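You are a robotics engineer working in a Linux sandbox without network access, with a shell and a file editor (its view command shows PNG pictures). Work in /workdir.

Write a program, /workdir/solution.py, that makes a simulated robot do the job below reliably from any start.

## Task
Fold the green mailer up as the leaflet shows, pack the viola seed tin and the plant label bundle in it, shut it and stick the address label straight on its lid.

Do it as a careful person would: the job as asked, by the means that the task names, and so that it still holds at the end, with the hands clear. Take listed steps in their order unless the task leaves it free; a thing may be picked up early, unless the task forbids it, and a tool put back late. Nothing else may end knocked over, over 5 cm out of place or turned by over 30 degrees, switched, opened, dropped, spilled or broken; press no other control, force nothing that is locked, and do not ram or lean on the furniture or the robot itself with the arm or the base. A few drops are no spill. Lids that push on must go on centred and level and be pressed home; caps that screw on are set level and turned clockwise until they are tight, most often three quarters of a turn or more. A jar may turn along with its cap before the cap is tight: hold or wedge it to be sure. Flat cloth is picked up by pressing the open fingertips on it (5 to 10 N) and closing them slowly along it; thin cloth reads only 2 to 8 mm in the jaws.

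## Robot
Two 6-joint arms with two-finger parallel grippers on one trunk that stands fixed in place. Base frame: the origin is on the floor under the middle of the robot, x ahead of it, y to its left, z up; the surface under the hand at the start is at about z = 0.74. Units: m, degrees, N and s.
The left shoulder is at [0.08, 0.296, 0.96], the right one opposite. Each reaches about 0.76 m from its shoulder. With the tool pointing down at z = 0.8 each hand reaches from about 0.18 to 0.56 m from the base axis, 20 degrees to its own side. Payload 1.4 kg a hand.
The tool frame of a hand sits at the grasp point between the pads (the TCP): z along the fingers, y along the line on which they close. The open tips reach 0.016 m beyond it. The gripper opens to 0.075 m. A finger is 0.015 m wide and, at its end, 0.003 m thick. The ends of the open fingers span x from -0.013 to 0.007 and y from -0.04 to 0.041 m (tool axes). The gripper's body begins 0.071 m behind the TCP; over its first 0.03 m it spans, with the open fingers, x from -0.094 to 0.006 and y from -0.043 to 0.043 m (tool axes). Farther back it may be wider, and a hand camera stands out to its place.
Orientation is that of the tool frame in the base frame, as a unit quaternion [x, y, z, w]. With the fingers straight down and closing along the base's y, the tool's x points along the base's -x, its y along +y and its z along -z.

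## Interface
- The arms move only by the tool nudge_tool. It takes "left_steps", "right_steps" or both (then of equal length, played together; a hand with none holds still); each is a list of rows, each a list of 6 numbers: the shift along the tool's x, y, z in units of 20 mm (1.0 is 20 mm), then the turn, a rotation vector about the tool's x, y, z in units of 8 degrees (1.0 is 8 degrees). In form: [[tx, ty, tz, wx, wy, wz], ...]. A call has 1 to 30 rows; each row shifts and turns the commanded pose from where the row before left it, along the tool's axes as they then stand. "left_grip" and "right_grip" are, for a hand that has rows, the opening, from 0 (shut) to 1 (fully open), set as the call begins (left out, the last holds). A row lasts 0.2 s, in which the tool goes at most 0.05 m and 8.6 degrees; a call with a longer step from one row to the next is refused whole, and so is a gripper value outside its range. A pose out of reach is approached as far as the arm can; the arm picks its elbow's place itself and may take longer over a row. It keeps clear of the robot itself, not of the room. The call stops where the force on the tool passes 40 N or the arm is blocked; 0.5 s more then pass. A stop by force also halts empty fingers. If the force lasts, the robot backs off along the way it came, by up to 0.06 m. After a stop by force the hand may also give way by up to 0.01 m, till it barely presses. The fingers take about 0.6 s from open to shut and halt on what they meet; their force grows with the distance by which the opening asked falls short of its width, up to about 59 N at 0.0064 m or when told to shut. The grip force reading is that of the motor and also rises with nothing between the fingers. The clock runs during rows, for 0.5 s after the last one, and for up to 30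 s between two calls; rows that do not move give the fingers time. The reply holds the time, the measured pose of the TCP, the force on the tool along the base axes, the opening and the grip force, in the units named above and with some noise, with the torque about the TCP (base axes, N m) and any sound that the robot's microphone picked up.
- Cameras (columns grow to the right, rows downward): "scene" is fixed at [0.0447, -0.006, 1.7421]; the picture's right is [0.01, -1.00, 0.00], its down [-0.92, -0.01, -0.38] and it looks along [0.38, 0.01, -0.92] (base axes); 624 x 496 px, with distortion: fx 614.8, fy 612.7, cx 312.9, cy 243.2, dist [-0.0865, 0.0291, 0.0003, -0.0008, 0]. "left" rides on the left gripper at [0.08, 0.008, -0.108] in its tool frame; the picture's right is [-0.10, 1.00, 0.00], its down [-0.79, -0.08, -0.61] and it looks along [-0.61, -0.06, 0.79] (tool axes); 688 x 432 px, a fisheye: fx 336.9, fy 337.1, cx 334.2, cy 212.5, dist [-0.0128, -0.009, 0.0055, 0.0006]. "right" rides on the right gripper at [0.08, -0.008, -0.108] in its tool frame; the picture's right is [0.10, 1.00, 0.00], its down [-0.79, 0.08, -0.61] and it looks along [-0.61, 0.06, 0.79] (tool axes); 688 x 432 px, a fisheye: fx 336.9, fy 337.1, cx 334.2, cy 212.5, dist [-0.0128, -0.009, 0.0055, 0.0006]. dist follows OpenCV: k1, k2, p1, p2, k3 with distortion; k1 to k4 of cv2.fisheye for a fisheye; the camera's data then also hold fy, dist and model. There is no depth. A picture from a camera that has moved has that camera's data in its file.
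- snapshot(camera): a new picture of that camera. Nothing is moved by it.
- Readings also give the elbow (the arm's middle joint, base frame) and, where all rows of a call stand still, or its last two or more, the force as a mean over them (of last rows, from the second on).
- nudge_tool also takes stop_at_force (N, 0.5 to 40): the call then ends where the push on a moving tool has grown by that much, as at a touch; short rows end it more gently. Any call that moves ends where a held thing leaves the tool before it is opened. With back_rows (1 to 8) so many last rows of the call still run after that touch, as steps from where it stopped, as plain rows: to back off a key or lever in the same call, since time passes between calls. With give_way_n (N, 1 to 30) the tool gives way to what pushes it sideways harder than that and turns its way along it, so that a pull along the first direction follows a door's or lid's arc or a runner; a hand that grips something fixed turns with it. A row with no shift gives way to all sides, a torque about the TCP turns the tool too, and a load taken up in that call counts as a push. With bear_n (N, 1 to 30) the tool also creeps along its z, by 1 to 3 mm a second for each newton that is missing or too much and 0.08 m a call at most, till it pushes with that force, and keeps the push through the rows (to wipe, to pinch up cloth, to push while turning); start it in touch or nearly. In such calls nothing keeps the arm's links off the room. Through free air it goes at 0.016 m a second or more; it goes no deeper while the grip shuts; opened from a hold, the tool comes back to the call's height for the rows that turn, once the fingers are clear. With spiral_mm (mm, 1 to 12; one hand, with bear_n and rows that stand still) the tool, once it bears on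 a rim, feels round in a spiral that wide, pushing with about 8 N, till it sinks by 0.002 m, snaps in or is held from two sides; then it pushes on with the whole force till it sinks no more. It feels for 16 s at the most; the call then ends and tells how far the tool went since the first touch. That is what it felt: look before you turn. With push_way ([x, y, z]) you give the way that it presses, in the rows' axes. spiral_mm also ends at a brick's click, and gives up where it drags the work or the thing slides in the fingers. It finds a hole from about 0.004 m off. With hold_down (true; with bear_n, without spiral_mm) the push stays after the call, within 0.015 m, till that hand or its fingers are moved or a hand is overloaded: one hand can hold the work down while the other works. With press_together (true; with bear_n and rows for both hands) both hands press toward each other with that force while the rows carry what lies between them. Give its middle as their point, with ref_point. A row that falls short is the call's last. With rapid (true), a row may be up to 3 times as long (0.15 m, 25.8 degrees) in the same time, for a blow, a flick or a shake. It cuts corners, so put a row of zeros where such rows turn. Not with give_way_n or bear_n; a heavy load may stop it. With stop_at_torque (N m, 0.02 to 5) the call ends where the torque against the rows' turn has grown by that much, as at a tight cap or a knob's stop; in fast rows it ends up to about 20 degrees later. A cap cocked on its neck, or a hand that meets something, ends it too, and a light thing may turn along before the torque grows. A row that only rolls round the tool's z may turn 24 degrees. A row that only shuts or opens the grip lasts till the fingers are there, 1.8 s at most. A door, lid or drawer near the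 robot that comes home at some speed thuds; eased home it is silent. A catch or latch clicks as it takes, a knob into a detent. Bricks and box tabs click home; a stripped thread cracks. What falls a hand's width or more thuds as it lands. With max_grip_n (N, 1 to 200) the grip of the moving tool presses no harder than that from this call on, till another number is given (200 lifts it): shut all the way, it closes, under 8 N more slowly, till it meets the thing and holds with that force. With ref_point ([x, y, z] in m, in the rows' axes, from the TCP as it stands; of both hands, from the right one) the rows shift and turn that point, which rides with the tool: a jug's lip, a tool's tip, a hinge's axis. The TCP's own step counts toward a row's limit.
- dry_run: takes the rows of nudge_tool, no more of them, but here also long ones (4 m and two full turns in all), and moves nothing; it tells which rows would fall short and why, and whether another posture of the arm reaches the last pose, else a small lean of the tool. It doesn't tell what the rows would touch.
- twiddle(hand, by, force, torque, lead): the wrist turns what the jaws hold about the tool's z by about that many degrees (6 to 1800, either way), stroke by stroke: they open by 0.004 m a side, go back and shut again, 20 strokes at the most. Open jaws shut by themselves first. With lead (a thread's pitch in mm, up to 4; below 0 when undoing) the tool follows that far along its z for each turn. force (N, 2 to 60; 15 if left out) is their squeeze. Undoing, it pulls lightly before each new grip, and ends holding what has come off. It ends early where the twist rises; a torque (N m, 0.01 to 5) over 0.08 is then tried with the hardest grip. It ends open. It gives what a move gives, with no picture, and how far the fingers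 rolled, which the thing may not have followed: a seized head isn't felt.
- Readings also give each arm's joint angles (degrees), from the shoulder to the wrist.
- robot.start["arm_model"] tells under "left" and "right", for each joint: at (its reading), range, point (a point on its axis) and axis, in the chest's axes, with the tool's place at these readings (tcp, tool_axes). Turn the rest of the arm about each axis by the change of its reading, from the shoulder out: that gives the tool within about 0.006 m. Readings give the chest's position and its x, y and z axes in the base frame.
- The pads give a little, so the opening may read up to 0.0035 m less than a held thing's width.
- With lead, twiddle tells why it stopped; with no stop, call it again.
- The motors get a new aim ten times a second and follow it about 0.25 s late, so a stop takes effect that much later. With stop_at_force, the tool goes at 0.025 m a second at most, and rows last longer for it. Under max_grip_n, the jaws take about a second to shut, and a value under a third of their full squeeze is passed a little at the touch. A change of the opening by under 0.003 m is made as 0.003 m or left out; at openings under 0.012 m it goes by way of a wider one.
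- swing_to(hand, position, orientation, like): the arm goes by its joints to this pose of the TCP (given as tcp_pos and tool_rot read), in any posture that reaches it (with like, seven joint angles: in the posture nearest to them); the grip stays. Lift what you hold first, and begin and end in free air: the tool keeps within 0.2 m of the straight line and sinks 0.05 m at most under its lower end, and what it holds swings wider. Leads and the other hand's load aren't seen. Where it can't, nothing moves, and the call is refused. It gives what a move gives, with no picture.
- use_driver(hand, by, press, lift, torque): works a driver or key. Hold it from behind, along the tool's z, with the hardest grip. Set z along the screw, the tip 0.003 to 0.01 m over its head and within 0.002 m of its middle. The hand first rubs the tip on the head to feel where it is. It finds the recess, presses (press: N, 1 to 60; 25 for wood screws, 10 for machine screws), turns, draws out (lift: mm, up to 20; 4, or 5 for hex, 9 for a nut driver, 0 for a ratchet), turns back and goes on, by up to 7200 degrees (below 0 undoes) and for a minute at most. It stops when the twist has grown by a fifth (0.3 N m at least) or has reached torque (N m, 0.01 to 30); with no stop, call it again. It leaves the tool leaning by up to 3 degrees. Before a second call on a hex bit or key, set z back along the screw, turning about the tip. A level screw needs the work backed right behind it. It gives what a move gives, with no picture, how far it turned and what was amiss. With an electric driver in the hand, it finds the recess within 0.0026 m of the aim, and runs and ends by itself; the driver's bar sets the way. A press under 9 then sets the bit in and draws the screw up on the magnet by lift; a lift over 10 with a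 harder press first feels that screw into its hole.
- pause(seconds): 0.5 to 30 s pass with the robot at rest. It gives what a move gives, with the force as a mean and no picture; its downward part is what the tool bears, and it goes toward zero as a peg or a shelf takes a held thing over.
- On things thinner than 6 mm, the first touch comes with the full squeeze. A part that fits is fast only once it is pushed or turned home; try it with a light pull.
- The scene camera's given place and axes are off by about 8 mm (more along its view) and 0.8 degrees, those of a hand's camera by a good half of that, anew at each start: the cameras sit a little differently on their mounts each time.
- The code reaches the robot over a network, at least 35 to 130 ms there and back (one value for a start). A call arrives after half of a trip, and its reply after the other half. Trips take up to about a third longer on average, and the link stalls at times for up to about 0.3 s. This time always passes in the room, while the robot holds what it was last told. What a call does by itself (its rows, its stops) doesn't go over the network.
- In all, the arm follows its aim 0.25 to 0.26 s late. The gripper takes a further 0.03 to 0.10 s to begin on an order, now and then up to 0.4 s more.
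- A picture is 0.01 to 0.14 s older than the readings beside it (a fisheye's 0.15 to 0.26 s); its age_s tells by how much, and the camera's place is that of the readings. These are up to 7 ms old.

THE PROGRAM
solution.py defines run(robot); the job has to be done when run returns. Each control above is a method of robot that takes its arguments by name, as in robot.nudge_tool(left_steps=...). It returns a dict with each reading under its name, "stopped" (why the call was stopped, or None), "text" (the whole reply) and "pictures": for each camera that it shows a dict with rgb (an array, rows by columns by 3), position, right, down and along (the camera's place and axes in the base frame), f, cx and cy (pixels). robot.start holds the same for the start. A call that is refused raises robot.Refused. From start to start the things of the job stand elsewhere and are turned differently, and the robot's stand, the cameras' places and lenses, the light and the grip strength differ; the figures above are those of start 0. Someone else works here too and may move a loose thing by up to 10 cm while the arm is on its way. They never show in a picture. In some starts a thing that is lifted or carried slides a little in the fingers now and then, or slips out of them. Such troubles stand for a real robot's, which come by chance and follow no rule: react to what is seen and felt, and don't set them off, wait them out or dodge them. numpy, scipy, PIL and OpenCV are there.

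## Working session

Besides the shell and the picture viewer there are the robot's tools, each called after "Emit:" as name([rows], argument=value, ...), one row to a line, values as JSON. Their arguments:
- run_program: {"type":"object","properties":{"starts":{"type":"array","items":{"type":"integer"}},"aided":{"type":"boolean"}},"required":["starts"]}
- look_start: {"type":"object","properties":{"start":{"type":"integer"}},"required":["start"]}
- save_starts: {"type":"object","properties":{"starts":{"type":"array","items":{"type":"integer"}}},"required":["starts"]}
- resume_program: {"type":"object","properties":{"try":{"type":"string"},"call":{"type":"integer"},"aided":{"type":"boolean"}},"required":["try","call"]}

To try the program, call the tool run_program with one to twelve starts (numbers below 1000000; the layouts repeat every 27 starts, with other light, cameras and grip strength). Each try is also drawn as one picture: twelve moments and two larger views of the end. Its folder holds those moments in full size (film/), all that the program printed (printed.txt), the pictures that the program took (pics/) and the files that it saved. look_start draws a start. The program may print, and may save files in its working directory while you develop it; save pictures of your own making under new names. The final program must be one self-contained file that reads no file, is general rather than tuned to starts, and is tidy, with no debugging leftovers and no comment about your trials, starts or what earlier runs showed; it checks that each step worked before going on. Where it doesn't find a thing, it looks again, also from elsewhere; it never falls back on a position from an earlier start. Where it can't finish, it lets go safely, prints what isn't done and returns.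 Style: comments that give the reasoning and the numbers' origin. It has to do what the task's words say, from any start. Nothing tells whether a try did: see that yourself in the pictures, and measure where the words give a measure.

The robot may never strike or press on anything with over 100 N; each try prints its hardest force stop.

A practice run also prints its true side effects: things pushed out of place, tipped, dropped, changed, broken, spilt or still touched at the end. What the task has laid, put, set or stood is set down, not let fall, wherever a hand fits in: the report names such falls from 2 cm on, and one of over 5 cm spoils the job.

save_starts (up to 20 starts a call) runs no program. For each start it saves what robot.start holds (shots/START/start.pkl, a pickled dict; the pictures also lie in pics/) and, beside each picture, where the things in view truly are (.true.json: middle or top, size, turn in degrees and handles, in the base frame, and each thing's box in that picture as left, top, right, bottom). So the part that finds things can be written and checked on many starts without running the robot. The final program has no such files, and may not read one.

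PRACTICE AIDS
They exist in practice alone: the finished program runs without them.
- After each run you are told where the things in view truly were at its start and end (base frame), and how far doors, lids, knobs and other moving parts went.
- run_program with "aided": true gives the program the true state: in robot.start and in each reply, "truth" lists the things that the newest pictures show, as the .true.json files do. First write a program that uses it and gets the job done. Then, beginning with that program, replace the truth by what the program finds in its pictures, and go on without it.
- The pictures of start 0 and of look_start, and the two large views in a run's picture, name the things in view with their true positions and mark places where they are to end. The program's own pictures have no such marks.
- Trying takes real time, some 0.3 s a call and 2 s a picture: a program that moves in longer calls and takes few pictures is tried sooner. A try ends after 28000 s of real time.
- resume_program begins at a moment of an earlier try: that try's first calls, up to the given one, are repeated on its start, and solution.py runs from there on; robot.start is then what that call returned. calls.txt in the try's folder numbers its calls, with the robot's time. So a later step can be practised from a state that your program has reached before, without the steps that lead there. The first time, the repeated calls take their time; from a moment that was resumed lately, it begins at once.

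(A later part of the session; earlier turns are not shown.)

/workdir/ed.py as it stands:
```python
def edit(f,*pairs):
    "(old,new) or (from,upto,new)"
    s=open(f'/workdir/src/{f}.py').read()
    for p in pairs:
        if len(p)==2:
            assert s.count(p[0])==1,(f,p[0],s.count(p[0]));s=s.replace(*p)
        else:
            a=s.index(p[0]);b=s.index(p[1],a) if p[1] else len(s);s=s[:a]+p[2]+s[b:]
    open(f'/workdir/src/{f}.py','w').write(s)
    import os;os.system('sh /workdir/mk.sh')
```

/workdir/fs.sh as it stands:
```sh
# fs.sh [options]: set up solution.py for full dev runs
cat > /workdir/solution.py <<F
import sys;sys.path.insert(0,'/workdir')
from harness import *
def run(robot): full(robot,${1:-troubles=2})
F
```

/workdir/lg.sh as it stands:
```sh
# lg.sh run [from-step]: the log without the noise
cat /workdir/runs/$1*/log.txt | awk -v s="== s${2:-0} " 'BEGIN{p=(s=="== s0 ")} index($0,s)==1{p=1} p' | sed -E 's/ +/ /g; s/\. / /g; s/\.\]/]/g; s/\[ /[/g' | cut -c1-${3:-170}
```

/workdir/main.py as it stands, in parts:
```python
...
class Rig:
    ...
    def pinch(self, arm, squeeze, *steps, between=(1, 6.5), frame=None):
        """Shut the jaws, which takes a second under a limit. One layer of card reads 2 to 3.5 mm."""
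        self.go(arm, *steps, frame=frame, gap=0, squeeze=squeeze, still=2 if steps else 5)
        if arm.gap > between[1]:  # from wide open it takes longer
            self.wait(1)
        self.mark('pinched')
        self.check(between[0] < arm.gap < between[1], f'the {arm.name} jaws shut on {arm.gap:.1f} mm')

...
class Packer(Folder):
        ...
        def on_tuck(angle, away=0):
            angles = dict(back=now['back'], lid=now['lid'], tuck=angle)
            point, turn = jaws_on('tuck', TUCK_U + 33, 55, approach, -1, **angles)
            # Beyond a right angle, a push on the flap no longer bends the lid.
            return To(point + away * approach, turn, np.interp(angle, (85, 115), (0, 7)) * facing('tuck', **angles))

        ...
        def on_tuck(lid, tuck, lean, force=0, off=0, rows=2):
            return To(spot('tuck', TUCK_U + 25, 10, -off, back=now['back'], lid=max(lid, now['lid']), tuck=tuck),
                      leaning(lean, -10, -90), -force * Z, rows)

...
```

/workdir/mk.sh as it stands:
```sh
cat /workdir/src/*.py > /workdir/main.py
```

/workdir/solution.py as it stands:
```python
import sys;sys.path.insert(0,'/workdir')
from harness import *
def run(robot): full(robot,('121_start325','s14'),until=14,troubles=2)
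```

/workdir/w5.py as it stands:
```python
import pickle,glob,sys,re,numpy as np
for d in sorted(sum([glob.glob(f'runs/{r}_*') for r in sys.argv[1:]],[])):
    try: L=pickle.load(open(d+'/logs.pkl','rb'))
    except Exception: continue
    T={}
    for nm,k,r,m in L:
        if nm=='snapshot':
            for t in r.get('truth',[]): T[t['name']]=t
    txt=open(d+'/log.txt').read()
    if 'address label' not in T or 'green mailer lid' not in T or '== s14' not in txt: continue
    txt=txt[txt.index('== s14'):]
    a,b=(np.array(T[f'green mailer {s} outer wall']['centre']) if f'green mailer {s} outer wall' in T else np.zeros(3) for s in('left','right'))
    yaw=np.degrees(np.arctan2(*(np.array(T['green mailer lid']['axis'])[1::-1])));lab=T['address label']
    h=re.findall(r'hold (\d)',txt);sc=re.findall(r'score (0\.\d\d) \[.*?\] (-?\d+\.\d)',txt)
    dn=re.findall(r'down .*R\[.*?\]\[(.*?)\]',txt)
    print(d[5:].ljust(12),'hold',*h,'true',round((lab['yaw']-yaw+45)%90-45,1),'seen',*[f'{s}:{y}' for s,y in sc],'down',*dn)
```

```bash
cd /workdir && sh lg.sh 132_ 14 200; python w5.py 132
```

```text
== s14 stick on the label call 569 clock 0 MB 104
570 hold 3 liw=86 rwt=92 riw=87 llw=88 lwt=94 l=91 | d [-1 -2] 0 L[3 170 131][-5 -1 -2]g52.3 R[-14 185 121][2 -1 1]g0.0
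576 pinched | d [-1 -2] 0 L[3 170 131][-5 -1 -2]g52.3 R[-104 453 87][4 4 10]g0.2
580 score 0.77 [3 0.5 -0 ] 3.4 | d [-1 -2] 0 L[2 170 131][-5 -1 -2]g52.3 R[-14 18 114][0 -1 -1]g0.2
583 touch | d [-1 -2] 0 L[2 170 131][-5 -1 -2]g52.3 R[-18 18 102][-2 0 -1]g0.2
585 down | d [-2 -2] 0 L[2 170 131][-5 -1 -2]g52.3 R[-30 17 75][1 -1 10]g0.2
588 pinned fw=89 | d [-2 -2] 0 L[9 -14 65][-2 1 4]g0.0 R[-30 17 75][1 -1 10]g0.2
591 out | d [-3 -2] -1 L[8 -15 64][-3 0 3]g0.0 R[-61 16 71][1 -2 1]g12.2
605 LOOK [364 20 2] lwt=82 rwt=82 liw=98 riw=98 ex 0.76
606 score 0.80 [1.5 2 0 ] 2.9 liw=86 rwt=92 riw=87 lwt=94 | d [-1 -1] 0 
132_start325 hold 3 true -0.3 seen 0.77:3.4 0.80:2.9 down  1 -1 10
```

```bash
cd /workdir && for d in runs/115_* runs/119_* runs/121_*; do awk '/== s10 /{p=1} /== s11 /{p=0} p' $d/log.txt | sed -E 's/ +/ /g; s/\. / /g; s/\.\]/]/g; s/\[ /[/g' | awk -v d=${d#runs/} '/LOOK/{l=$3" "$4" "$5} /pinched/{g=$0} / top /{sub(/.*\| /,"",g); match($0,/tf=[0-9]+/); tf=substr($0,RSTART,RLENGTH); t=$0; sub(/.*\| /,"",t); n=split(g,a,"g"); print d,l,"pinch",substr(a[2],1,4),substr(a[3],1,4),tf,t}'; done | cut -c1-170
```

```text
115_start28 [394 20 4] pinch 3.5  9.0 tf=119 d [-1 -5] -6 L[3 58 163][-25 3 26]g5.1 R[-25 91 23][-9 0 -7]g9.8
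115_start29 [399 -2 1] pinch 2.6  8.8 tf=124 d [-5 -1] -5 L[19 52 166][-18 -3 27]g4.2 R[-23 87 22][-8 -2 -8]g9.9
115_start31 [397 7 0] pinch 3.4  9.0 tf=116 d [-1 -3] -6 L[2 56 162][-25 1 25]g5.3 R[-21 90 25][-6 -4 -5]g9.9
115_start37 [404 6 4] pinch 3.6  9.0 tf=113 d [1 -4] -6 L[8 57 161][-19 2 25]g11.3 R[-23 92 23][-6 0 -7]g9.9
115_start38 [401 3 0] pinch 2.8  8.7 tf=117 d [-3 -1] -7 L[19 58 161][-17 3 22]g8.7 R[-20 90 22][-4 -1 -8]g9.8
115_start44 [396 4 4] pinch 3.3  8.8 tf=118 d [1 -7] -7 L[5 57 162][-21 2 26]g5.3 R[-19 92 21][-3 -1 -9]g9.9
115_start47 [394 8 4] pinch 3.2  8.9 tf=120 d [1 -5] -7 L[7 55 161][-19 0 24]g6.7 R[-23 90 20][-8 -4 -10]g10.0
115_start49 [399 3 -1] pinch 2.6  9.0 tf=119 d [3 -0] -7 L[21 54 163][-18 -1 23]g6.4 R[-20 89 21][-5 -3 -9]g10.2
115_start52 [392 9 -1] pinch 2.7  8.9 tf=115 d [-2 -1] -6 L[17 57 161][-20 2 22]g9.1 R[-22 91 25][-6 -2 -5]g9.9
119_start132 [399 5 1] pinch 2.8  8.8 tf=112 d [-3 -1] -6 L[18 56 164][-19 1 25]g10.4 R[-21 92 26][-4 -2 -4]g10.0
119_start139 [396 0 0] pinch 3.4  8.8 tf=116 d [1 -4] -7 L[3 55 162][-25 0 25]g5.3 R[-19 90 23][-5 -2 -7]g9.9
119_start28 [399 20 4] pinch 3.4  9.0 tf=115 d [-7 -4] -4 L[8 59 164][-22 4 27]g7.7 R[-21 90 24][-5 -2 -6]g9.8
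119_start37 [402 6 4] pinch 3.4  9.0 tf=111 d [-2 -3] -6 L[11 57 160][-15 2 24]g13.2 R[-17 92 22][-1 -1 -8]g9.9
119_start43 [392 18 4] pinch 3.1  9.0 tf=117 d [1 -3] -8 L[8 54 162][-22 -1 25]g5.0 R[-20 87 17][-4 -4 -13]g10.1
121_start318 [387 6 0] pinch 2.9  8.8 tf=120 d [-5 2] -5 L[16 59 161][-20 4 21]g5.1 R[-21 88 25][-5 -6 -5]g9.5
121_start319 [397 8 -1] pinch 2.7  9.0 tf=113 d [-6 -1] -6 L[17 55 167][-20 0 28]g9.4 R[-22 89 24][-7 -3 -6]g10.1
121_start320 [396 6 0] pinch 3.0  8.9 tf=112 d [-4 -2] -4 L[19 59 162][-18 4 23]g10.4 R[-21 87 23][-6 -5 -7]g9.6
121_start321 [398 6 3] pinch 3.4  9.0 tf=116 d [2 -5] -7 L[9 56 161][-19 1 24]g9.9 R[-21 94 20][-6 0 -10]g9.9
121_start322 [397 6 0] pinch 2.7  8.8 tf=109 d [-1 0] -5 L[18 57 162][-20 2 23]g12.9 R[-19 89 27][-3 -4 -3]g9.9
121_start323 [402 -2 0] pinch 3.3  9.0 tf=114 d [-9 -7] -5 L[4 56 165][-25 1 28]g5.4 R[-17 91 24][-2 -3 -6]g9.9
121_start324 [394 18 3] pinch 3.0  8.9 tf=119 d [0 -2] -6 L[11 57 166][-20 2 28]g7.2 R[-24 89 22][-9 -3 -8]g10.0
121_start325 [399 16 3] pinch 2.9  8.9 tf=115 d [-5 -3] -5 L[8 59 162][-21 4 24]g6.7 R[-19 91 23][-4 0 -7]g9.6
121_start326 [394 0 1] pinch 2.7  8.7 tf=124 d [1 1] -7 L[19 56 164][-19 1 24]g4.6 R[-26 87 21][-9 -3 -9]g9.9
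121_start327 [431 -1 22] pinch 5.6  8.9 tf=118 d [1 -7] -8 L[26 51 162][-2 -4 26]g13.3 R[-22 94 23][-5 2 -7]g10.4
```

```bash
cd /workdir && python - <<'E'
from ed import edit
edit('8_pack',("self.pinch(arm, 40, on_tuck(first)._replace(rows=4))","self.pinch(arm, 40, on_tuck(first)._replace(rows=4), between=(1, 10))  # held askew, it reads thicker"))
E
sh fs.sh troubles=4; cat solution.py
```

```text
import sys;sys.path.insert(0,'/workdir')
from harness import *
def run(robot): full(robot,troubles=4)
```

Emit:
run_program(starts=[409,410,411,412,413,414,415,416], aided=true)

```text
start 409: the program ran to its end; ended at 1046 s after 539 calls; force stops 0; side effects: none; picture: runs/133_start409/film.png
truly, at the start (base frame, m): green mailer middle [0.444, -0.137, 0.741], turned -96.0 degrees; viola seed tin middle [0.356, 0.216, 0.748], turned -117.0 degrees; green mailer inside top [0.448, -0.138, 0.743], turned -96.0 degrees; plant label bundle middle [0.564, 0.184, 0.748], turned 107.0 degrees; address label middle [0.381, -0.437, 0.815], turned -118.0 degrees; green mailer right front ear middle [0.35, -0.241, 0.741], turned to -0.0 degrees (shut 90.0, open 0.0); green mailer right outer wall middle [0.431, -0.261, 0.741], turned to -0.0 degrees (shut 90.0, open 0.0); green mailer front wall middle [0.361, -0.128, 0.741], turned to 0.0 degrees (shut 90.0, open 0.0); green mailer right wall top middle [0.427, -0.294, 0.741], turned to 0.0 degrees (shut 90.0, open 0.0); green mailer right inner wall middle [0.424, -0.327, 0.741], turned to 0.0 degrees (shut 90.0, open 0.0); green mailer left front ear middle [0.375, -0.016, 0.741], turned to -0.0 degrees (shut 90.0, open 0.0); green mailer right back ear middle [0.514, -0.259, 0.741],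 turned to 0.0 degrees (shut 90.0, open 0.0); label feeder middle [0.417, -0.456, 0.777], turned -118.0 degrees; green mailer back wall middle [0.528, -0.147, 0.741], turned to -0.0 degrees (shut 90.0, open 0.0); green mailer left inner wall middle [0.465, 0.053, 0.741], turned to 0.0 degrees (shut 90.0, open 0.0); green mailer left wall top middle [0.462, 0.02, 0.741], turned to 0.0 degrees (shut 90.0, open 0.0)
truly, at the end (base frame, m): green mailer middle [0.428, -0.042, 0.741], turned -71.0 degrees; viola seed tin middle [0.454, -0.045, 0.751], turned 109.0 degrees; green mailer inside top [0.432, -0.04, 0.743], turned -71.0 degrees; plant label bundle middle [0.584, 0.184, 0.748], turned 91.0 degrees; address label middle [0.381, -0.437, 0.815], turned -118.0 degrees; green mailer right wall top middle [0.457, -0.127, 0.803], turned to 83.7 degrees (shut 90.0, open 0.0); green mailer right lid wing middle [0.517, -0.121, 0.855], turned to -4.6 degrees (shut 90.0, open 0.0); green mailer right outer wall middle [0.459, -0.13, 0.772], turned to 89.6 degrees (shut 90.0, open 0.0); green mailer right inner wall middle [0.456, -0.123, 0.773], turned to 95.6 degrees (shut 90.0, open 0.0); green mailer left lid wing middle [0.448, 0.075, 0.855], turned to -0.5 degrees (shut 90.0, open 0.0); green mailer front wall middle [0.377, -0.059, 0.772], turned to 89.3 degrees (shut 90.0, open 0.0); green mailer lid middle [0.482, -0.023, 0.854], turned to -1.7 degrees (shut 90.0, open 0.0); green mailer tuck flap middle [0.485, -0.022, 0.933], turned to 0.1 degrees (shut 90.0, open 0.0); label feeder middle [0.417, -0.456, 0.777], turned -118.0 degrees; green mailer back wall middle [0.479, -0.024, 0.772], turned to 89.3 degrees (shut 90.0, open 0.0); green mailer left wall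 top middle [0.399, 0.044, 0.803], turned to 80.9 degrees (shut 90.0, open 0.0)
truly, parts that move: green mailer right front ear turns from 90 (shut) to 0 (open) degrees: -0 at the start, -33.9 to 157 on the way, 89.5 at the end; green mailer right outer wall turns from 90 (shut) to 0 (open) degrees: -0 at the start, -6.6 to 90.3 on the way, 89.6 at the end; green mailer front wall turns from 90 (shut) to 0 (open) degrees: 0 at the start, 0 to 146.2 on the way, 89.3 at the end; green mailer right wall top turns from 90 (shut) to 0 (open) degrees: 0 at the start, -0.6 to 91.8 on the way, 83.7 at the end; green mailer right inner wall turns from 90 (shut) to 0 (open) degrees: 0 at the start, -0.1 to 109.6 on the way, 95.6 at the end; green mailer left front ear turns from 90 (shut) to 0 (open) degrees: -0 at the start, -27.4 to 162.2 on the way, 89.5 at the end; green mailer right back ear turns from 90 (shut) to 0 (open) degrees: 0 at the start, -21.6 to 158.5 on the way, 89.5 at the end; green mailer back wall turns from 90 (shut) to 0 (open) degrees: -0 at the start, -0.1 to 93.9 on the way, 89.3 at the end
415 While trying to pack the label bundle: the plant label bundle could not be made out from close by.
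446 While trying to pack the label bundle: the plant label bundle could not be made out from close by.
477 While trying to pack the label bundle: the plant label bundle could not be made out from close by.
508 While trying to pack the label bundle: the plant label bundle could not be made out from close by.
539 While trying to pack the label bundle: the plant label bundle could not be made out from close by.

start 410: the program ran to its end; ended at 1186 s after 614 calls; force stops 0; side effects: none; picture: runs/133_start410/film.png
truly, at the start (base frame, m): green mailer middle [0.411, 0.044, 0.741], turned -111.0 degrees; viola seed tin middle [0.37, 0.423, 0.748], turned -71.0 degrees; green mailer inside top [0.415, 0.043, 0.743], turned -111.0 degrees; plant label bundle middle [0.398, 0.319, 0.748], turned -26.0 degrees; address label middle [0.598, -0.278, 0.815], turned -110.0 degrees; green mailer right front ear middle [0.293, -0.031, 0.741], turned to -0.0 degrees (shut 90.0, open 0.0); green mailer right outer wall middle [0.366, -0.071, 0.741], turned to -0.0 degrees (shut 90.0, open 0.0); green mailer right wall top middle [0.353, -0.103, 0.741], turned to 0.0 degrees (shut 90.0, open 0.0); green mailer right inner wall middle [0.341, -0.134, 0.741], turned to 0.0 degrees (shut 90.0, open 0.0); green mailer left front ear middle [0.376, 0.18, 0.741], turned to -0.0 degrees (shut 90.0, open 0.0); green mailer front wall middle [0.333, 0.075, 0.741], turned to 0.0 degrees (shut 90.0, open 0.0); green mailer left inner wall middle [0.481, 0.222, 0.741], turned to 0.0 degrees (shut 90.0, open 0.0); green mailer left wall top middle [0.469, 0.191, 0.741], turned to 0.0 degrees (shut 90.0, open 0.0); green mailer left outer wall middle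 [0.456, 0.159, 0.741], turned to -0.0 degrees (shut 90.0, open 0.0); green mailer right back ear middle [0.446, -0.092, 0.741], turned to 0.0 degrees (shut 90.0, open 0.0); green mailer back wall middle [0.489, 0.013, 0.741], turned to -0.0 degrees (shut 90.0, open 0.0)
truly, at the end (base frame, m): address label middle [0.408, -0.011, 0.802], turned -94.0 degrees; green mailer right wall top middle [0.4, -0.082, 0.802], turned to 92.3 degrees (shut 90.0, open 0.0); green mailer left wall top middle [0.415, 0.098, 0.803], turned to 80.3 degrees (shut 90.0, open 0.0); green mailer right outer wall middle [0.4, -0.085, 0.772], turned to 89.6 degrees (shut 90.0, open 0.0); green mailer left outer wall middle [0.416, 0.101, 0.772], turned to 89.6 degrees (shut 90.0, open 0.0); green mailer right inner wall middle [0.401, -0.078, 0.772], turned to 87.1 degrees (shut 90.0, open 0.0); green mailer left inner wall middle [0.415, 0.094, 0.774], turned to 98.9 degrees (shut 90.0, open 0.0); green mailer left lid wing middle [0.416, 0.09, 0.778], turned to 89.0 degrees (shut 90.0, open 0.0); green mailer right lid wing middle [0.402, -0.072, 0.778], turned to 94.5 degrees (shut 90.0, open 0.0); green mailer lid middle [0.408, 0.008, 0.8], turned to 91.4 degrees (shut 90.0, open 0.0); green mailer front wall middle [0.354, 0.012, 0.772], turned to 89.3 degrees (shut 90.0, open 0.0); green mailer back wall middle [0.461, 0.003, 0.772], turned to 91.1 degrees (shut 90.0, open 0.0); label feeder middle [0.636, -0.292, 0.777], turned -110.0 degrees; cover card middle [0.408, 0.585, 0.751], turned -89.0 degrees; batten rest middle [0.456, 0.585, 0.744], turned -90.0 degrees; pink blotter middle [0.323, 0.585, 0.751], turned -91.0 degrees
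truly, parts that move: green mailer right front ear turns from 90 (shut) to 0 (open) degrees: -0 at the start, -30.3 to 146.2 on the way, 89.5 at the end; green mailer right outer wall turns from 90 (shut) to 0 (open) degrees: -0 at the start, -0.2 to 90.4 on the way, 89.6 at the end; green mailer right wall top turns from 90 (shut) to 0 (open) degrees: 0 at the start, 0 to 98.7 on the way, 92.3 at the end; green mailer right inner wall turns from 90 (shut) to 0 (open) degrees: 0 at the start, -0.1 to 110.3 on the way, 87.1 at the end; green mailer left front ear turns from 90 (shut) to 0 (open) degrees: -0 at the start, -33.2 to 162.8 on the way, 89.5 at the end; green mailer front wall turns from 90 (shut) to 0 (open) degrees: 0 at the start, 0 to 147.5 on the way, 89.3 at the end; green mailer left inner wall turns from 90 (shut) to 0 (open) degrees: 0 at the start, -0.1 to 111.2 on the way, 98.9 at the end; green mailer left wall top turns from 90 (shut) to 0 (open) degrees: 0 at the start, -0.6 to 89.2 on the way, 80.3 at the end
The mailer is folded, packed, shut and labelled.

start 411: the program ran to its end; ended at 1151 s after 597 calls; force stops 0; side effects: none; picture: runs/133_start411/film.png
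truly, at the start (base frame, m): green mailer middle [0.394, 0.012, 0.741], turned -99.0 degrees; viola seed tin middle [0.43, 0.302, 0.748], turned 36.0 degrees; green mailer inside top [0.398, 0.011, 0.743], turned -99.0 degrees; plant label bundle middle [0.597, 0.277, 0.748], turned -156.0 degrees; address label middle [0.619, -0.221, 0.815], turned -94.0 degrees; green mailer right front ear middle [0.295, -0.087, 0.741], turned to -0.0 degrees (shut 90.0, open 0.0); green mailer left front ear middle [0.331, 0.137, 0.741], turned to -0.0 degrees (shut 90.0, open 0.0); green mailer right outer wall middle [0.374, -0.111, 0.741], turned to -0.0 degrees (shut 90.0, open 0.0); green mailer right wall top middle [0.369, -0.144, 0.741], turned to 0.0 degrees (shut 90.0, open 0.0); green mailer left wall top middle [0.419, 0.168, 0.741], turned to 0.0 degrees (shut 90.0, open 0.0); green mailer left inner wall middle [0.424, 0.2, 0.741], turned to 0.0 degrees (shut 90.0, open 0.0); green mailer left outer wall middle [0.414, 0.134, 0.741], turned to -0.0 degrees (shut 90.0, open 0.0); green mailer right inner wall middle [0.364, -0.177, 0.741], turned to 0.0 degrees (shut 90.0, open 0.0); green mailer front wall middle [0.311, 0.025, 0.741], turned to -0.0 degrees (shut 90.0, open 0.0); green mailer right back ear middle [0.458, -0.113, 0.741], turned to 0.0 degrees (shut 90.0, open 0.0); green mailer left back ear middle [0.494, 0.111, 0.741], turned to 0.0 degrees (shut 90.0, open 0.0)
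truly, at the end (base frame, m): address label middle [0.378, -0.056, 0.802], turned -91.0 degrees; green mailer left wall top middle [0.378, 0.053, 0.803], turned to 85.0 degrees (shut 90.0, open 0.0); green mailer right wall top middle [0.376, -0.128, 0.802], turned to 92.4 degrees (shut 90.0, open 0.0); green mailer left outer wall middle [0.378, 0.056, 0.772], turned to 89.6 degrees (shut 90.0, open 0.0); green mailer right outer wall middle [0.376, -0.131, 0.772], turned to 89.6 degrees (shut 90.0, open 0.0); green mailer left inner wall middle [0.378, 0.049, 0.773], turned to 94.3 degrees (shut 90.0, open 0.0); green mailer left lid wing middle [0.379, 0.045, 0.778], turned to 89.0 degrees (shut 90.0, open 0.0); green mailer right lid wing middle [0.377, -0.12, 0.778], turned to 89.0 degrees (shut 90.0, open 0.0); green mailer right inner wall middle [0.376, -0.124, 0.772], turned to 86.9 degrees (shut 90.0, open 0.0); green mailer lid middle [0.378, -0.037, 0.8], turned to 91.4 degrees (shut 90.0, open 0.0); green mailer front wall middle [0.323, -0.037, 0.772], turned to 89.3 degrees (shut 90.0, open 0.0); green mailer tuck flap middle [0.326, -0.037, 0.771], turned to 88.1 degrees (shut 90.0, open 0.0); green mailer back wall middle [0.43, -0.038, 0.772], turned to 91.1 degrees (shut 90.0, open 0.0); label feeder middle [0.66, -0.224, 0.777], turned -94.0 degrees; pink blotter middle [0.373, 0.535, 0.751], turned -91.0 degrees; cover card middle [0.458, 0.535, 0.751], turned -89.0 degrees
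truly, parts that move: green mailer right front ear turns from 90 (shut) to 0 (open) degrees: -0 at the start, -34.4 to 152.2 on the way, 89.5 at the end; green mailer left front ear turns from 90 (shut) to 0 (open) degrees: -0 at the start, -24 to 162 on the way, 89.5 at the end; green mailer right outer wall turns from 90 (shut) to 0 (open) degrees: -0 at the start, -4.3 to 90.4 on the way, 89.6 at the end; green mailer right wall top turns from 90 (shut) to 0 (open) degrees: 0 at the start, -0.1 to 94.9 on the way, 92.4 at the end; green mailer left wall top turns from 90 (shut) to 0 (open) degrees: 0 at the start, 0 to 99 on the way, 85 at the end; green mailer left inner wall turns from 90 (shut) to 0 (open) degrees: 0 at the start, -0.1 to 105.9 on the way, 94.3 at the end; green mailer left outer wall turns from 90 (shut) to 0 (open) degrees: -0 at the start, -0.2 to 90.5 on the way, 89.6 at the end; green mailer right inner wall turns from 90 (shut) to 0 (open) degrees: 0 at the start, 0 to 109.5 on the way, 86.9 at the end
The mailer is folded, packed, shut and labelled.

start 412: the program ran to its end; ended at 1346 s after 671 calls; force stops 3, the hardest at 44 N; side effects: none; picture: runs/133_start412/film.png
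truly, at the start (base frame, m): green mailer middle [0.319, 0.037, 0.741], turned -98.0 degrees; viola seed tin middle [0.314, 0.444, 0.748], turned -5.0 degrees; green mailer inside top [0.323, 0.037, 0.743], turned -98.0 degrees; plant label bundle middle [0.495, 0.25, 0.748], turned 23.0 degrees; address label middle [0.369, -0.28, 0.815], turned -91.0 degrees; green mailer left inner wall middle [0.347, 0.227, 0.741], turned to 0.0 degrees (shut 90.0, open 0.0); green mailer left wall top middle [0.342, 0.194, 0.741], turned to 0.0 degrees (shut 90.0, open 0.0); green mailer right outer wall middle [0.301, -0.085, 0.741], turned to -0.0 degrees (shut 90.0, open 0.0); green mailer right front ear middle [0.221, -0.063, 0.741], turned to -0.0 degrees (shut 90.0, open 0.0); green mailer front wall middle [0.236, 0.05, 0.741], turned to 0.0 degrees (shut 90.0, open 0.0); green mailer right wall top middle [0.296, -0.119, 0.741], turned to 0.0 degrees (shut 90.0, open 0.0); green mailer left outer wall middle [0.337, 0.16, 0.741], turned to -0.0 degrees (shut 90.0, open 0.0); green mailer left front ear middle [0.254, 0.162, 0.741], turned to -0.0 degrees (shut 90.0, open 0.0); green mailer right back ear middle [0.384, -0.087, 0.741], turned to 0.0 degrees (shut 90.0, open 0.0); green mailer right inner wall middle [0.291, -0.152, 0.741], turned to 0.0 degrees (shut 90.0, open 0.0); green mailer back wall middle [0.402, 0.025, 0.741], turned to -0.0 degrees (shut 90.0, open 0.0)
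truly, at the end (base frame, m): address label middle [0.419, -0.021, 0.802], turned -92.0 degrees; label feeder middle [0.41, -0.28, 0.777], turned -91.0 degrees; green mailer left wall top middle [0.421, 0.089, 0.803], turned to 79.9 degrees (shut 90.0, open 0.0); green mailer right wall top middle [0.414, -0.091, 0.802], turned to 92.4 degrees (shut 90.0, open 0.0); green mailer left outer wall middle [0.421, 0.093, 0.772], turned to 89.6 degrees (shut 90.0, open 0.0); green mailer right outer wall middle [0.414, -0.094, 0.772], turned to 89.6 degrees (shut 90.0, open 0.0); green mailer left inner wall middle [0.421, 0.086, 0.774], turned to 99.4 degrees (shut 90.0, open 0.0); green mailer left lid wing middle [0.422, 0.082, 0.778], turned to 89.0 degrees (shut 90.0, open 0.0); green mailer right lid wing middle [0.416, -0.083, 0.778], turned to 89.0 degrees (shut 90.0, open 0.0); green mailer right inner wall middle [0.414, -0.087, 0.772], turned to 86.9 degrees (shut 90.0, open 0.0); green mailer lid middle [0.418, -0.001, 0.8], turned to 91.4 degrees (shut 90.0, open 0.0); green mailer front wall middle [0.364, 0.001, 0.772], turned to 89.2 degrees (shut 90.0, open 0.0); green mailer back wall middle [0.471, -0.003, 0.772], turned to 91.2 degrees (shut 90.0, open 0.0); leaflet middle [0.723, 0.017, 0.873], turned -88.0 degrees; blue blotter middle [0.393, 0.635, 0.751], turned -89.0 degrees
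truly, parts that move: green mailer left inner wall turns from 90 (shut) to 0 (open) degrees: 0 at the start, -0.1 to 112.7 on the way, 99.4 at the end; green mailer left wall top turns from 90 (shut) to 0 (open) degrees: 0 at the start, 0 to 89.7 on the way, 79.9 at the end; green mailer right outer wall turns from 90 (shut) to 0 (open) degrees: -0 at the start, -5.4 to 90.5 on the way, 89.6 at the end; green mailer right front ear turns from 90 (shut) to 0 (open) degrees: -0 at the start, -33 to 155.1 on the way, 89.5 at the end; green mailer front wall turns from 90 (shut) to 0 (open) degrees: 0 at the start, 0 to 142.9 on the way, 89.2 at the end; green mailer right wall top turns from 90 (shut) to 0 (open) degrees: 0 at the start, -0.5 to 98.9 on the way, 92.4 at the end; green mailer left outer wall turns from 90 (shut) to 0 (open) degrees: -0 at the start, -0.1 to 90.8 on the way, 89.6 at the end; green mailer left front ear turns from 90 (shut) to 0 (open) degrees: -0 at the start, -18.1 to 160.7 on the way, 89.5 at the end
149 While trying to fold the front wall: a move stopped in row 3 (left hand): the force on the tool passed its limit at 41 N (the readings are from after the stop).
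The mailer is folded, packed, shut and labelled.

start 413: the program ran to its end; ended at 1312 s after 673 calls; force stops 1, the hardest at 40 N; side effects: none; picture: runs/133_start413/film.png
truly, at the start (base frame, m): green mailer middle [0.291, 0.1, 0.741], turned -114.0 degrees; viola seed tin middle [0.523, 0.278, 0.748], turned 9.0 degrees; green mailer inside top [0.294, 0.099, 0.743], turned -114.0 degrees; plant label bundle middle [0.279, 0.403, 0.748], turned 143.0 degrees; address label middle [0.393, -0.292, 0.815], turned -100.0 degrees; green mailer right outer wall middle [0.24, -0.013, 0.741], turned to -0.0 degrees (shut 90.0, open 0.0); green mailer right wall top middle [0.227, -0.044, 0.741], turned to 0.0 degrees (shut 90.0, open 0.0); green mailer right back ear middle [0.32, -0.037, 0.741], turned to 0.0 degrees (shut 90.0, open 0.0); green mailer right inner wall middle [0.213, -0.075, 0.741], turned to 0.0 degrees (shut 90.0, open 0.0); green mailer right front ear middle [0.169, 0.03, 0.741], turned to -0.0 degrees (shut 90.0, open 0.0); green mailer back wall middle [0.368, 0.066, 0.741], turned to -0.0 degrees (shut 90.0, open 0.0); green mailer right lid wing middle [0.401, -0.063, 0.741], turned to 0.0 degrees (shut 90.0, open 0.0); green mailer front wall middle [0.214, 0.134, 0.741], turned to 0.0 degrees (shut 90.0, open 0.0); green mailer lid middle [0.443, 0.033, 0.741], turned to -0.0 degrees (shut 90.0, open 0.0); green mailer left outer wall middle [0.341, 0.214, 0.741], turned to -0.0 degrees (shut 90.0, open 0.0); green mailer left wall top middle [0.354, 0.245, 0.741], turned to 0.0 degrees (shut 90.0, open 0.0)
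truly, at the end (base frame, m): address label middle [0.412, -0.028, 0.802], turned -90.0 degrees; green mailer left wall top middle [0.41, 0.083, 0.803], turned to 78.7 degrees (shut 90.0, open 0.0); green mailer right wall top middle [0.411, -0.097, 0.802], turned to 93.8 degrees (shut 90.0, open 0.0); label feeder middle [0.433, -0.3, 0.777], turned -100.0 degrees; green mailer left outer wall middle [0.41, 0.087, 0.772], turned to 89.7 degrees (shut 90.0, open 0.0); green mailer right outer wall middle [0.411, -0.1, 0.772], turned to 89.6 degrees (shut 90.0, open 0.0); green mailer left inner wall middle [0.41, 0.08, 0.774], turned to 100.5 degrees (shut 90.0, open 0.0); green mailer right lid wing middle [0.412, -0.089, 0.778], turned to 89.0 degrees (shut 90.0, open 0.0); green mailer right inner wall middle [0.411, -0.093, 0.772], turned to 85.5 degrees (shut 90.0, open 0.0); green mailer lid middle [0.411, -0.007, 0.8], turned to 91.4 degrees (shut 90.0, open 0.0); green mailer front wall middle [0.357, -0.007, 0.772], turned to 89.3 degrees (shut 90.0, open 0.0); green mailer tuck flap middle [0.36, -0.007, 0.771], turned to 88.1 degrees (shut 90.0, open 0.0); green mailer back wall middle [0.463, -0.006, 0.772], turned to 91.1 degrees (shut 90.0, open 0.0); leaflet middle [0.717, 0.136, 0.873], turned -87.0 degrees; blue blotter middle [0.393, 0.585, 0.751], turned -89.0 degrees; batten rest middle [0.356, 0.585, 0.744], turned -90.0 degrees
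truly, parts that move: green mailer right outer wall turns from 90 (shut) to 0 (open) degrees: -0 at the start, -1.2 to 90.4 on the way, 89.6 at the end; green mailer right wall top turns from 90 (shut) to 0 (open) degrees: 0 at the start, 0 to 99.4 on the way, 93.8 at the end; green mailer right back ear turns from 90 (shut) to 0 (open) degrees: 0 at the start, -24.1 to 158.4 on the way, 89.5 at the end; green mailer right inner wall turns from 90 (shut) to 0 (open) degrees: 0 at the start, -0.6 to 106.7 on the way, 85.5 at the end; green mailer right front ear turns from 90 (shut) to 0 (open) degrees: -0 at the start, -31.3 to 153.2 on the way, 89.5 at the end; green mailer back wall turns from 90 (shut) to 0 (open) degrees: -0 at the start, -0 to 91.8 on the way, 91.1 at the end; green mailer right lid wing turns from 90 (shut) to 0 (open) degrees: 0 at the start, -48.7 to 142.4 on the way, 89 at the end; green mailer front wall turns from 90 (shut) to 0 (open) degrees: 0 at the start, 0 to 147.7 on the way, 89.3 at the end
The mailer is folded, packed, shut and labelled.

start 414: the program ran to its end; ended at 1280 s after 642 calls; force stops 0; side effects: none; picture: runs/133_start414/film.png
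truly, at the start (base frame, m): green mailer middle [0.314, -0.061, 0.741], turned -63.0 degrees; viola seed tin middle [0.262, 0.291, 0.748], turned 75.0 degrees; green mailer inside top [0.318, -0.059, 0.743], turned -63.0 degrees; plant label bundle middle [0.44, 0.319, 0.748], turned -145.0 degrees; address label middle [0.47, -0.329, 0.815], turned -111.0 degrees; green mailer right front ear middle [0.292, -0.2, 0.741], turned to -0.0 degrees (shut 90.0, open 0.0); green mailer front wall middle [0.24, -0.099, 0.741], turned to 0.0 degrees (shut 90.0, open 0.0); green mailer right outer wall middle [0.371, -0.172, 0.741], turned to -0.0 degrees (shut 90.0, open 0.0); green mailer right wall top middle [0.386, -0.202, 0.741], turned to 0.0 degrees (shut 90.0, open 0.0); green mailer right back ear middle [0.439, -0.125, 0.741], turned to 0.0 degrees (shut 90.0, open 0.0); green mailer right inner wall middle [0.401, -0.232, 0.741], turned to 0.0 degrees (shut 90.0, open 0.0); green mailer back wall middle [0.39, -0.023, 0.741], turned to -0.0 degrees (shut 90.0, open 0.0); green mailer left inner wall middle [0.228, 0.109, 0.741], turned to 0.0 degrees (shut 90.0, open 0.0); green mailer left back ear middle [0.337, 0.077, 0.741], turned to 0.0 degrees (shut 90.0, open 0.0); green mailer left wall top middle [0.243, 0.08, 0.741], turned to 0.0 degrees (shut 90.0, open 0.0); green mailer left outer wall middle [0.258, 0.049, 0.741], turned to -0.0 degrees (shut 90.0, open 0.0)
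truly, at the end (base frame, m): address label middle [0.373, 0.003, 0.802], turned -84.0 degrees; green mailer left wall top middle [0.364, 0.112, 0.803], turned to 83.2 degrees (shut 90.0, open 0.0); green mailer right wall top middle [0.381, -0.068, 0.802], turned to 92.6 degrees (shut 90.0, open 0.0); green mailer left outer wall middle [0.364, 0.115, 0.772], turned to 89.6 degrees (shut 90.0, open 0.0); green mailer right outer wall middle [0.381, -0.071, 0.772], turned to 89.6 degrees (shut 90.0, open 0.0); green mailer left inner wall middle [0.364, 0.108, 0.773], turned to 96.1 degrees (shut 90.0, open 0.0); green mailer left lid wing middle [0.366, 0.104, 0.778], turned to 89.0 degrees (shut 90.0, open 0.0); green mailer right lid wing middle [0.381, -0.06, 0.778], turned to 89.0 degrees (shut 90.0, open 0.0); green mailer right inner wall middle [0.381, -0.064, 0.772], turned to 86.7 degrees (shut 90.0, open 0.0); green mailer lid middle [0.373, 0.022, 0.8], turned to 91.4 degrees (shut 90.0, open 0.0); green mailer front wall middle [0.319, 0.017, 0.772], turned to 89.3 degrees (shut 90.0, open 0.0); label feeder middle [0.507, -0.344, 0.777], turned -111.0 degrees; green mailer back wall middle [0.425, 0.027, 0.772], turned to 91.1 degrees (shut 90.0, open 0.0); cover card middle [0.308, 0.535, 0.751], turned -89.0 degrees; batten rest middle [0.356, 0.535, 0.744], turned -90.0 degrees; blue blotter middle [0.393, 0.535, 0.751], turned -89.0 degrees
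truly, parts that move: green mailer right front ear turns from 90 (shut) to 0 (open) degrees: -0 at the start, -32 to 157.6 on the way, 89.5 at the end; green mailer front wall turns from 90 (shut) to 0 (open) degrees: 0 at the start, -0.1 to 147.9 on the way, 89.3 at the end; green mailer right outer wall turns from 90 (shut) to 0 (open) degrees: -0 at the start, -0.1 to 90.4 on the way, 89.6 at the end; green mailer right wall top turns from 90 (shut) to 0 (open) degrees: 0 at the start, 0 to 99.1 on the way, 92.6 at the end; green mailer right back ear turns from 90 (shut) to 0 (open) degrees: 0 at the start, -27.8 to 164.3 on the way, 89.5 at the end; green mailer right inner wall turns from 90 (shut) to 0 (open) degrees: 0 at the start, -0.1 to 109.8 on the way, 86.7 at the end; green mailer back wall turns from 90 (shut) to 0 (open) degrees: -0 at the start, -0 to 92.6 on the way, 91.1 at the end; green mailer left inner wall turns from 90 (shut) to 0 (open) degrees: 0 at the start, -0.1 to 107 on the way, 96.1 at the end
The mailer is folded, packed, shut and labelled.

start 415: the program ran to its end; ended at 1172 s after 610 calls; force stops 1, the hardest at 40 N; side effects: none; picture: runs/133_start415/film.png
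truly, at the start (base frame, m): green mailer middle [0.406, 0.1, 0.741], turned -77.0 degrees; viola seed tin middle [0.427, 0.393, 0.748], turned 10.0 degrees; green mailer inside top [0.41, 0.101, 0.743], turned -77.0 degrees; plant label bundle middle [0.592, 0.329, 0.748], turned -180.0 degrees; address label middle [0.574, -0.272, 0.815], turned -106.0 degrees; green mailer right front ear middle [0.35, -0.029, 0.741], turned to -0.0 degrees (shut 90.0, open 0.0); green mailer front wall middle [0.324, 0.082, 0.741], turned to -0.0 degrees (shut 90.0, open 0.0); green mailer right outer wall middle [0.433, -0.021, 0.741], turned to -0.0 degrees (shut 90.0, open 0.0); green mailer left front ear middle [0.3, 0.193, 0.741], turned to -0.0 degrees (shut 90.0, open 0.0); green mailer left wall top middle [0.371, 0.254, 0.741], turned to 0.0 degrees (shut 90.0, open 0.0); green mailer right wall top middle [0.44, -0.054, 0.741], turned to 0.0 degrees (shut 90.0, open 0.0); green mailer left inner wall middle [0.364, 0.286, 0.741], turned to 0.0 degrees (shut 90.0, open 0.0); green mailer left outer wall middle [0.379, 0.221, 0.741], turned to -0.0 degrees (shut 90.0, open 0.0); green mailer right inner wall middle [0.447, -0.087, 0.741], turned to 0.0 degrees (shut 90.0, open 0.0); green mailer left back ear middle [0.462, 0.229, 0.741], turned to 0.0 degrees (shut 90.0, open 0.0); green mailer right back ear middle [0.511, 0.007, 0.741], turned to 0.0 degrees (shut 90.0, open 0.0)
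truly, at the end (base frame, m): address label middle [0.419, -0.03, 0.802], turned -92.0 degrees; green mailer right wall top middle [0.416, -0.1, 0.803], turned to 85.3 degrees (shut 90.0, open 0.0); green mailer left wall top middle [0.418, 0.081, 0.803], turned to 81.5 degrees (shut 90.0, open 0.0); green mailer right outer wall middle [0.416, -0.103, 0.772], turned to 89.6 degrees (shut 90.0, open 0.0); green mailer left outer wall middle [0.419, 0.084, 0.772], turned to 89.6 degrees (shut 90.0, open 0.0); green mailer right inner wall middle [0.416, -0.096, 0.773], turned to 94.0 degrees (shut 90.0, open 0.0); green mailer right lid wing middle [0.417, -0.092, 0.778], turned to 89.0 degrees (shut 90.0, open 0.0); green mailer left inner wall middle [0.418, 0.077, 0.774], turned to 97.8 degrees (shut 90.0, open 0.0); green mailer left lid wing middle [0.42, 0.073, 0.778], turned to 89.0 degrees (shut 90.0, open 0.0); green mailer lid middle [0.418, -0.01, 0.8], turned to 91.5 degrees (shut 90.0, open 0.0); green mailer front wall middle [0.363, -0.009, 0.772], turned to 89.3 degrees (shut 90.0, open 0.0); green mailer tuck flap middle [0.366, -0.009, 0.771], turned to 88.1 degrees (shut 90.0, open 0.0); green mailer back wall middle [0.47, -0.01, 0.772], turned to 91.1 degrees (shut 90.0, open 0.0); label feeder middle [0.613, -0.283, 0.777], turned -106.0 degrees
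truly, parts that move: green mailer right front ear turns from 90 (shut) to 0 (open) degrees: -0 at the start, -36.5 to 146.5 on the way, 89.5 at the end; green mailer front wall turns from 90 (shut) to 0 (open) degrees: -0 at the start, -0.1 to 148.9 on the way, 89.3 at the end; green mailer right outer wall turns from 90 (shut) to 0 (open) degrees: -0 at the start, -0.1 to 90.4 on the way, 89.6 at the end; green mailer left front ear turns from 90 (shut) to 0 (open) degrees: -0 at the start, -33.6 to 161.3 on the way, 89.5 at the end; green mailer left wall top turns from 90 (shut) to 0 (open) degrees: 0 at the start, 0 to 97.7 on the way, 81.5 at the end; green mailer right wall top turns from 90 (shut) to 0 (open) degrees: 0 at the start, -0.2 to 89 on the way, 85.3 at the end; green mailer left inner wall turns from 90 (shut) to 0 (open) degrees: 0 at the start, -0.1 to 104.5 on the way, 97.8 at the end; green mailer left outer wall turns from 90 (shut) to 0 (open) degrees: -0 at the start, -5.4 to 90.3 on the way, 89.6 at the end
The mailer is folded, packed, shut and labelled.

start 416: the program ran to its end; ended at 1179 s after 608 calls; force stops 0; side effects: none; picture: runs/133_start416/film.png
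truly, at the start (base frame, m): green mailer middle [0.43, -0.149, 0.741], turned -75.0 degrees; viola seed tin middle [0.385, 0.247, 0.748], turned -30.0 degrees; green mailer inside top [0.434, -0.148, 0.743], turned -75.0 degrees; plant label bundle middle [0.567, 0.11, 0.748], turned 60.0 degrees; address label middle [0.605, -0.357, 0.815], turned -64.0 degrees; green mailer left inner wall middle [0.38, 0.035, 0.741], turned to 0.0 degrees (shut 90.0, open 0.0); green mailer left wall top middle [0.388, 0.003, 0.741], turned to 0.0 degrees (shut 90.0, open 0.0); green mailer left outer wall middle [0.397, -0.029, 0.741], turned to -0.0 degrees (shut 90.0, open 0.0); green mailer left front ear middle [0.321, -0.061, 0.741], turned to -0.0 degrees (shut 90.0, open 0.0); green mailer left back ear middle [0.48, -0.018, 0.741], turned to 0.0 degrees (shut 90.0, open 0.0); green mailer left lid wing middle [0.563, -0.004, 0.741], turned to 0.0 degrees (shut 90.0, open 0.0); green mailer front wall middle [0.35, -0.171, 0.741], turned to 0.0 degrees (shut 90.0, open 0.0); green mailer back wall middle [0.512, -0.126, 0.741], turned to -0.0 degrees (shut 90.0, open 0.0); green mailer right front ear middle [0.381, -0.28, 0.741], turned to -0.0 degrees (shut 90.0, open 0.0); green mailer lid middle [0.591, -0.105, 0.741], turned to -0.0 degrees (shut 90.0, open 0.0); green mailer right inner wall middle [0.481, -0.333, 0.741], turned to 0.0 degrees (shut 90.0, open 0.0)
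truly, at the end (base frame, m): address label middle [0.408, -0.035, 0.802], turned -83.0 degrees; green mailer left wall top middle [0.395, 0.073, 0.802], turned to 93.7 degrees (shut 90.0, open 0.0); green mailer right wall top middle [0.418, -0.106, 0.802], turned to 92.4 degrees (shut 90.0, open 0.0); green mailer left outer wall middle [0.395, 0.077, 0.772], turned to 89.6 degrees (shut 90.0, open 0.0); green mailer right outer wall middle [0.418, -0.109, 0.772], turned to 89.6 degrees (shut 90.0, open 0.0); green mailer left lid wing middle [0.398, 0.066, 0.778], turned to 89.0 degrees (shut 90.0, open 0.0); green mailer left inner wall middle [0.396, 0.07, 0.772], turned to 85.6 degrees (shut 90.0, open 0.0); green mailer right inner wall middle [0.418, -0.102, 0.772], turned to 87.0 degrees (shut 90.0, open 0.0); green mailer right lid wing middle [0.418, -0.096, 0.778], turned to 93.4 degrees (shut 90.0, open 0.0); green mailer lid middle [0.407, -0.016, 0.8], turned to 91.5 degrees (shut 90.0, open 0.0); green mailer front wall middle [0.353, -0.023, 0.772], turned to 89.3 degrees (shut 90.0, open 0.0); green mailer tuck flap middle [0.356, -0.022, 0.771], turned to 88.1 degrees (shut 90.0, open 0.0); green mailer back wall middle [0.459, -0.009, 0.772], turned to 91.1 degrees (shut 90.0, open 0.0); label feeder middle [0.642, -0.339, 0.777], turned -64.0 degrees; pink blotter middle [0.373, 0.435, 0.751], turned -91.0 degrees; cover card middle [0.458, 0.435, 0.751], turned -89.0 degrees
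truly, parts that move: green mailer left inner wall turns from 90 (shut) to 0 (open) degrees: 0 at the start, -0.1 to 111.9 on the way, 85.6 at the end; green mailer left wall top turns from 90 (shut) to 0 (open) degrees: 0 at the start, -1.4 to 94.9 on the way, 93.7 at the end; green mailer left outer wall turns from 90 (shut) to 0 (open) degrees: -0 at the start, -0.1 to 90.4 on the way, 89.6 at the end; green mailer left front ear turns from 90 (shut) to 0 (open) degrees: -0 at the start, -27.3 to 165.4 on the way, 89.5 at the end; green mailer left back ear turns from 90 (shut) to 0 (open) degrees: 0 at the start, -26 to 164.6 on the way, 89.5 at the end; green mailer left lid wing turns from 90 (shut) to 0 (open) degrees: 0 at the start, -32.6 to 149.3 on the way, 89 at the end; green mailer front wall turns from 90 (shut) to 0 (open) degrees: 0 at the start, 0 to 146.1 on the way, 89.3 at the end; green mailer back wall turns from 90 (shut) to 0 (open) degrees: -0 at the start, -0.1 to 92.9 on the way, 91.1 at the end
The mailer is folded, packed, shut and labelled.
```

```bash
cd /workdir; sh lg.sh 133_start409 9 220 | head -60; ls runs/133_start409/pics | tail -70 | head -80
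```

```text
== s9 pack the label bundle call 390 clock 737.5 MB 457
391 score 0.21 [36.6 -30.8 0 ] | d [-3 -1] 0 
 plan [458 -26 -2] Lj2=2 Llid=11
 plan -> [420 -30 20]
396 pinched fw=89 | d [-2 -4] 0 L[-14 89 30][1 0 0]g8.8
404 LOOK [420 -32 20] fw=92
415 TROUBLE While trying to pack the label bundle: the plant label bundle could not be made out from close by.
434 LOOK [419 -33 20] 
435 score 0.22 [36.7 -33.7 0 ] | d [-1 0] 0 
446 TROUBLE While trying to pack the label bundle: the plant label bundle could not be made out from close by.
465 LOOK [419 -33 20] 
466 score 0.22 [37.2 -32.7 0 ] | d [-1 0] 0 
477 TROUBLE While trying to pack the label bundle: the plant label bundle could not be made out from close by.
496 LOOK [419 -33 20] 
497 score 0.22 [37.1 -33.2 0 ] | d [-1 0] 0 
508 TROUBLE While trying to pack the label bundle: the plant label bundle could not be made out from close by.
527 LOOK [419 -32 20] 
528 score 0.22 [36.7 -32.7 0 ] | d [-1 0] 0 
539 TROUBLE While trying to pack the label bundle: the plant label bundle could not be made out from close by.
463_scene.json
463_scene.png
465_left.json
465_left.png
468_left.json
468_left.png
471_left.json
471_left.png
474_left.json
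474_left.png
489_left.json
489_left.png
490_right.json
490_right.png
492_scene.json
492_scene.png
493_left.json
493_left.png
494_right.json
494_right.png
495_scene.json
495_scene.png
497_left.json
497_left.png
500_left.json
500_left.png
503_left.json
503_left.png
506_left.json
506_left.png
521_left.json
521_left.png
522_right.json
522_right.png
524_scene.json
524_scene.png
525_left.json
525_left.png
526_right.json
526_right.png
527_scene.json
527_scene.png
529_left.json
529_left.png
532_left.json
532_left.png
535_left.json
535_left.png
538_left.json
538_left.png
553_left.json
553_left.png
554_right.json
554_right.png
556_scene.json
556_scene.png
557_left.json
557_left.png
558_right.json
558_right.png
559_scene.json
559_scene.png
561_left.json
561_left.png
564_left.json
564_left.png
567_left.json
567_left.png
570_left.json
570_left.png
```

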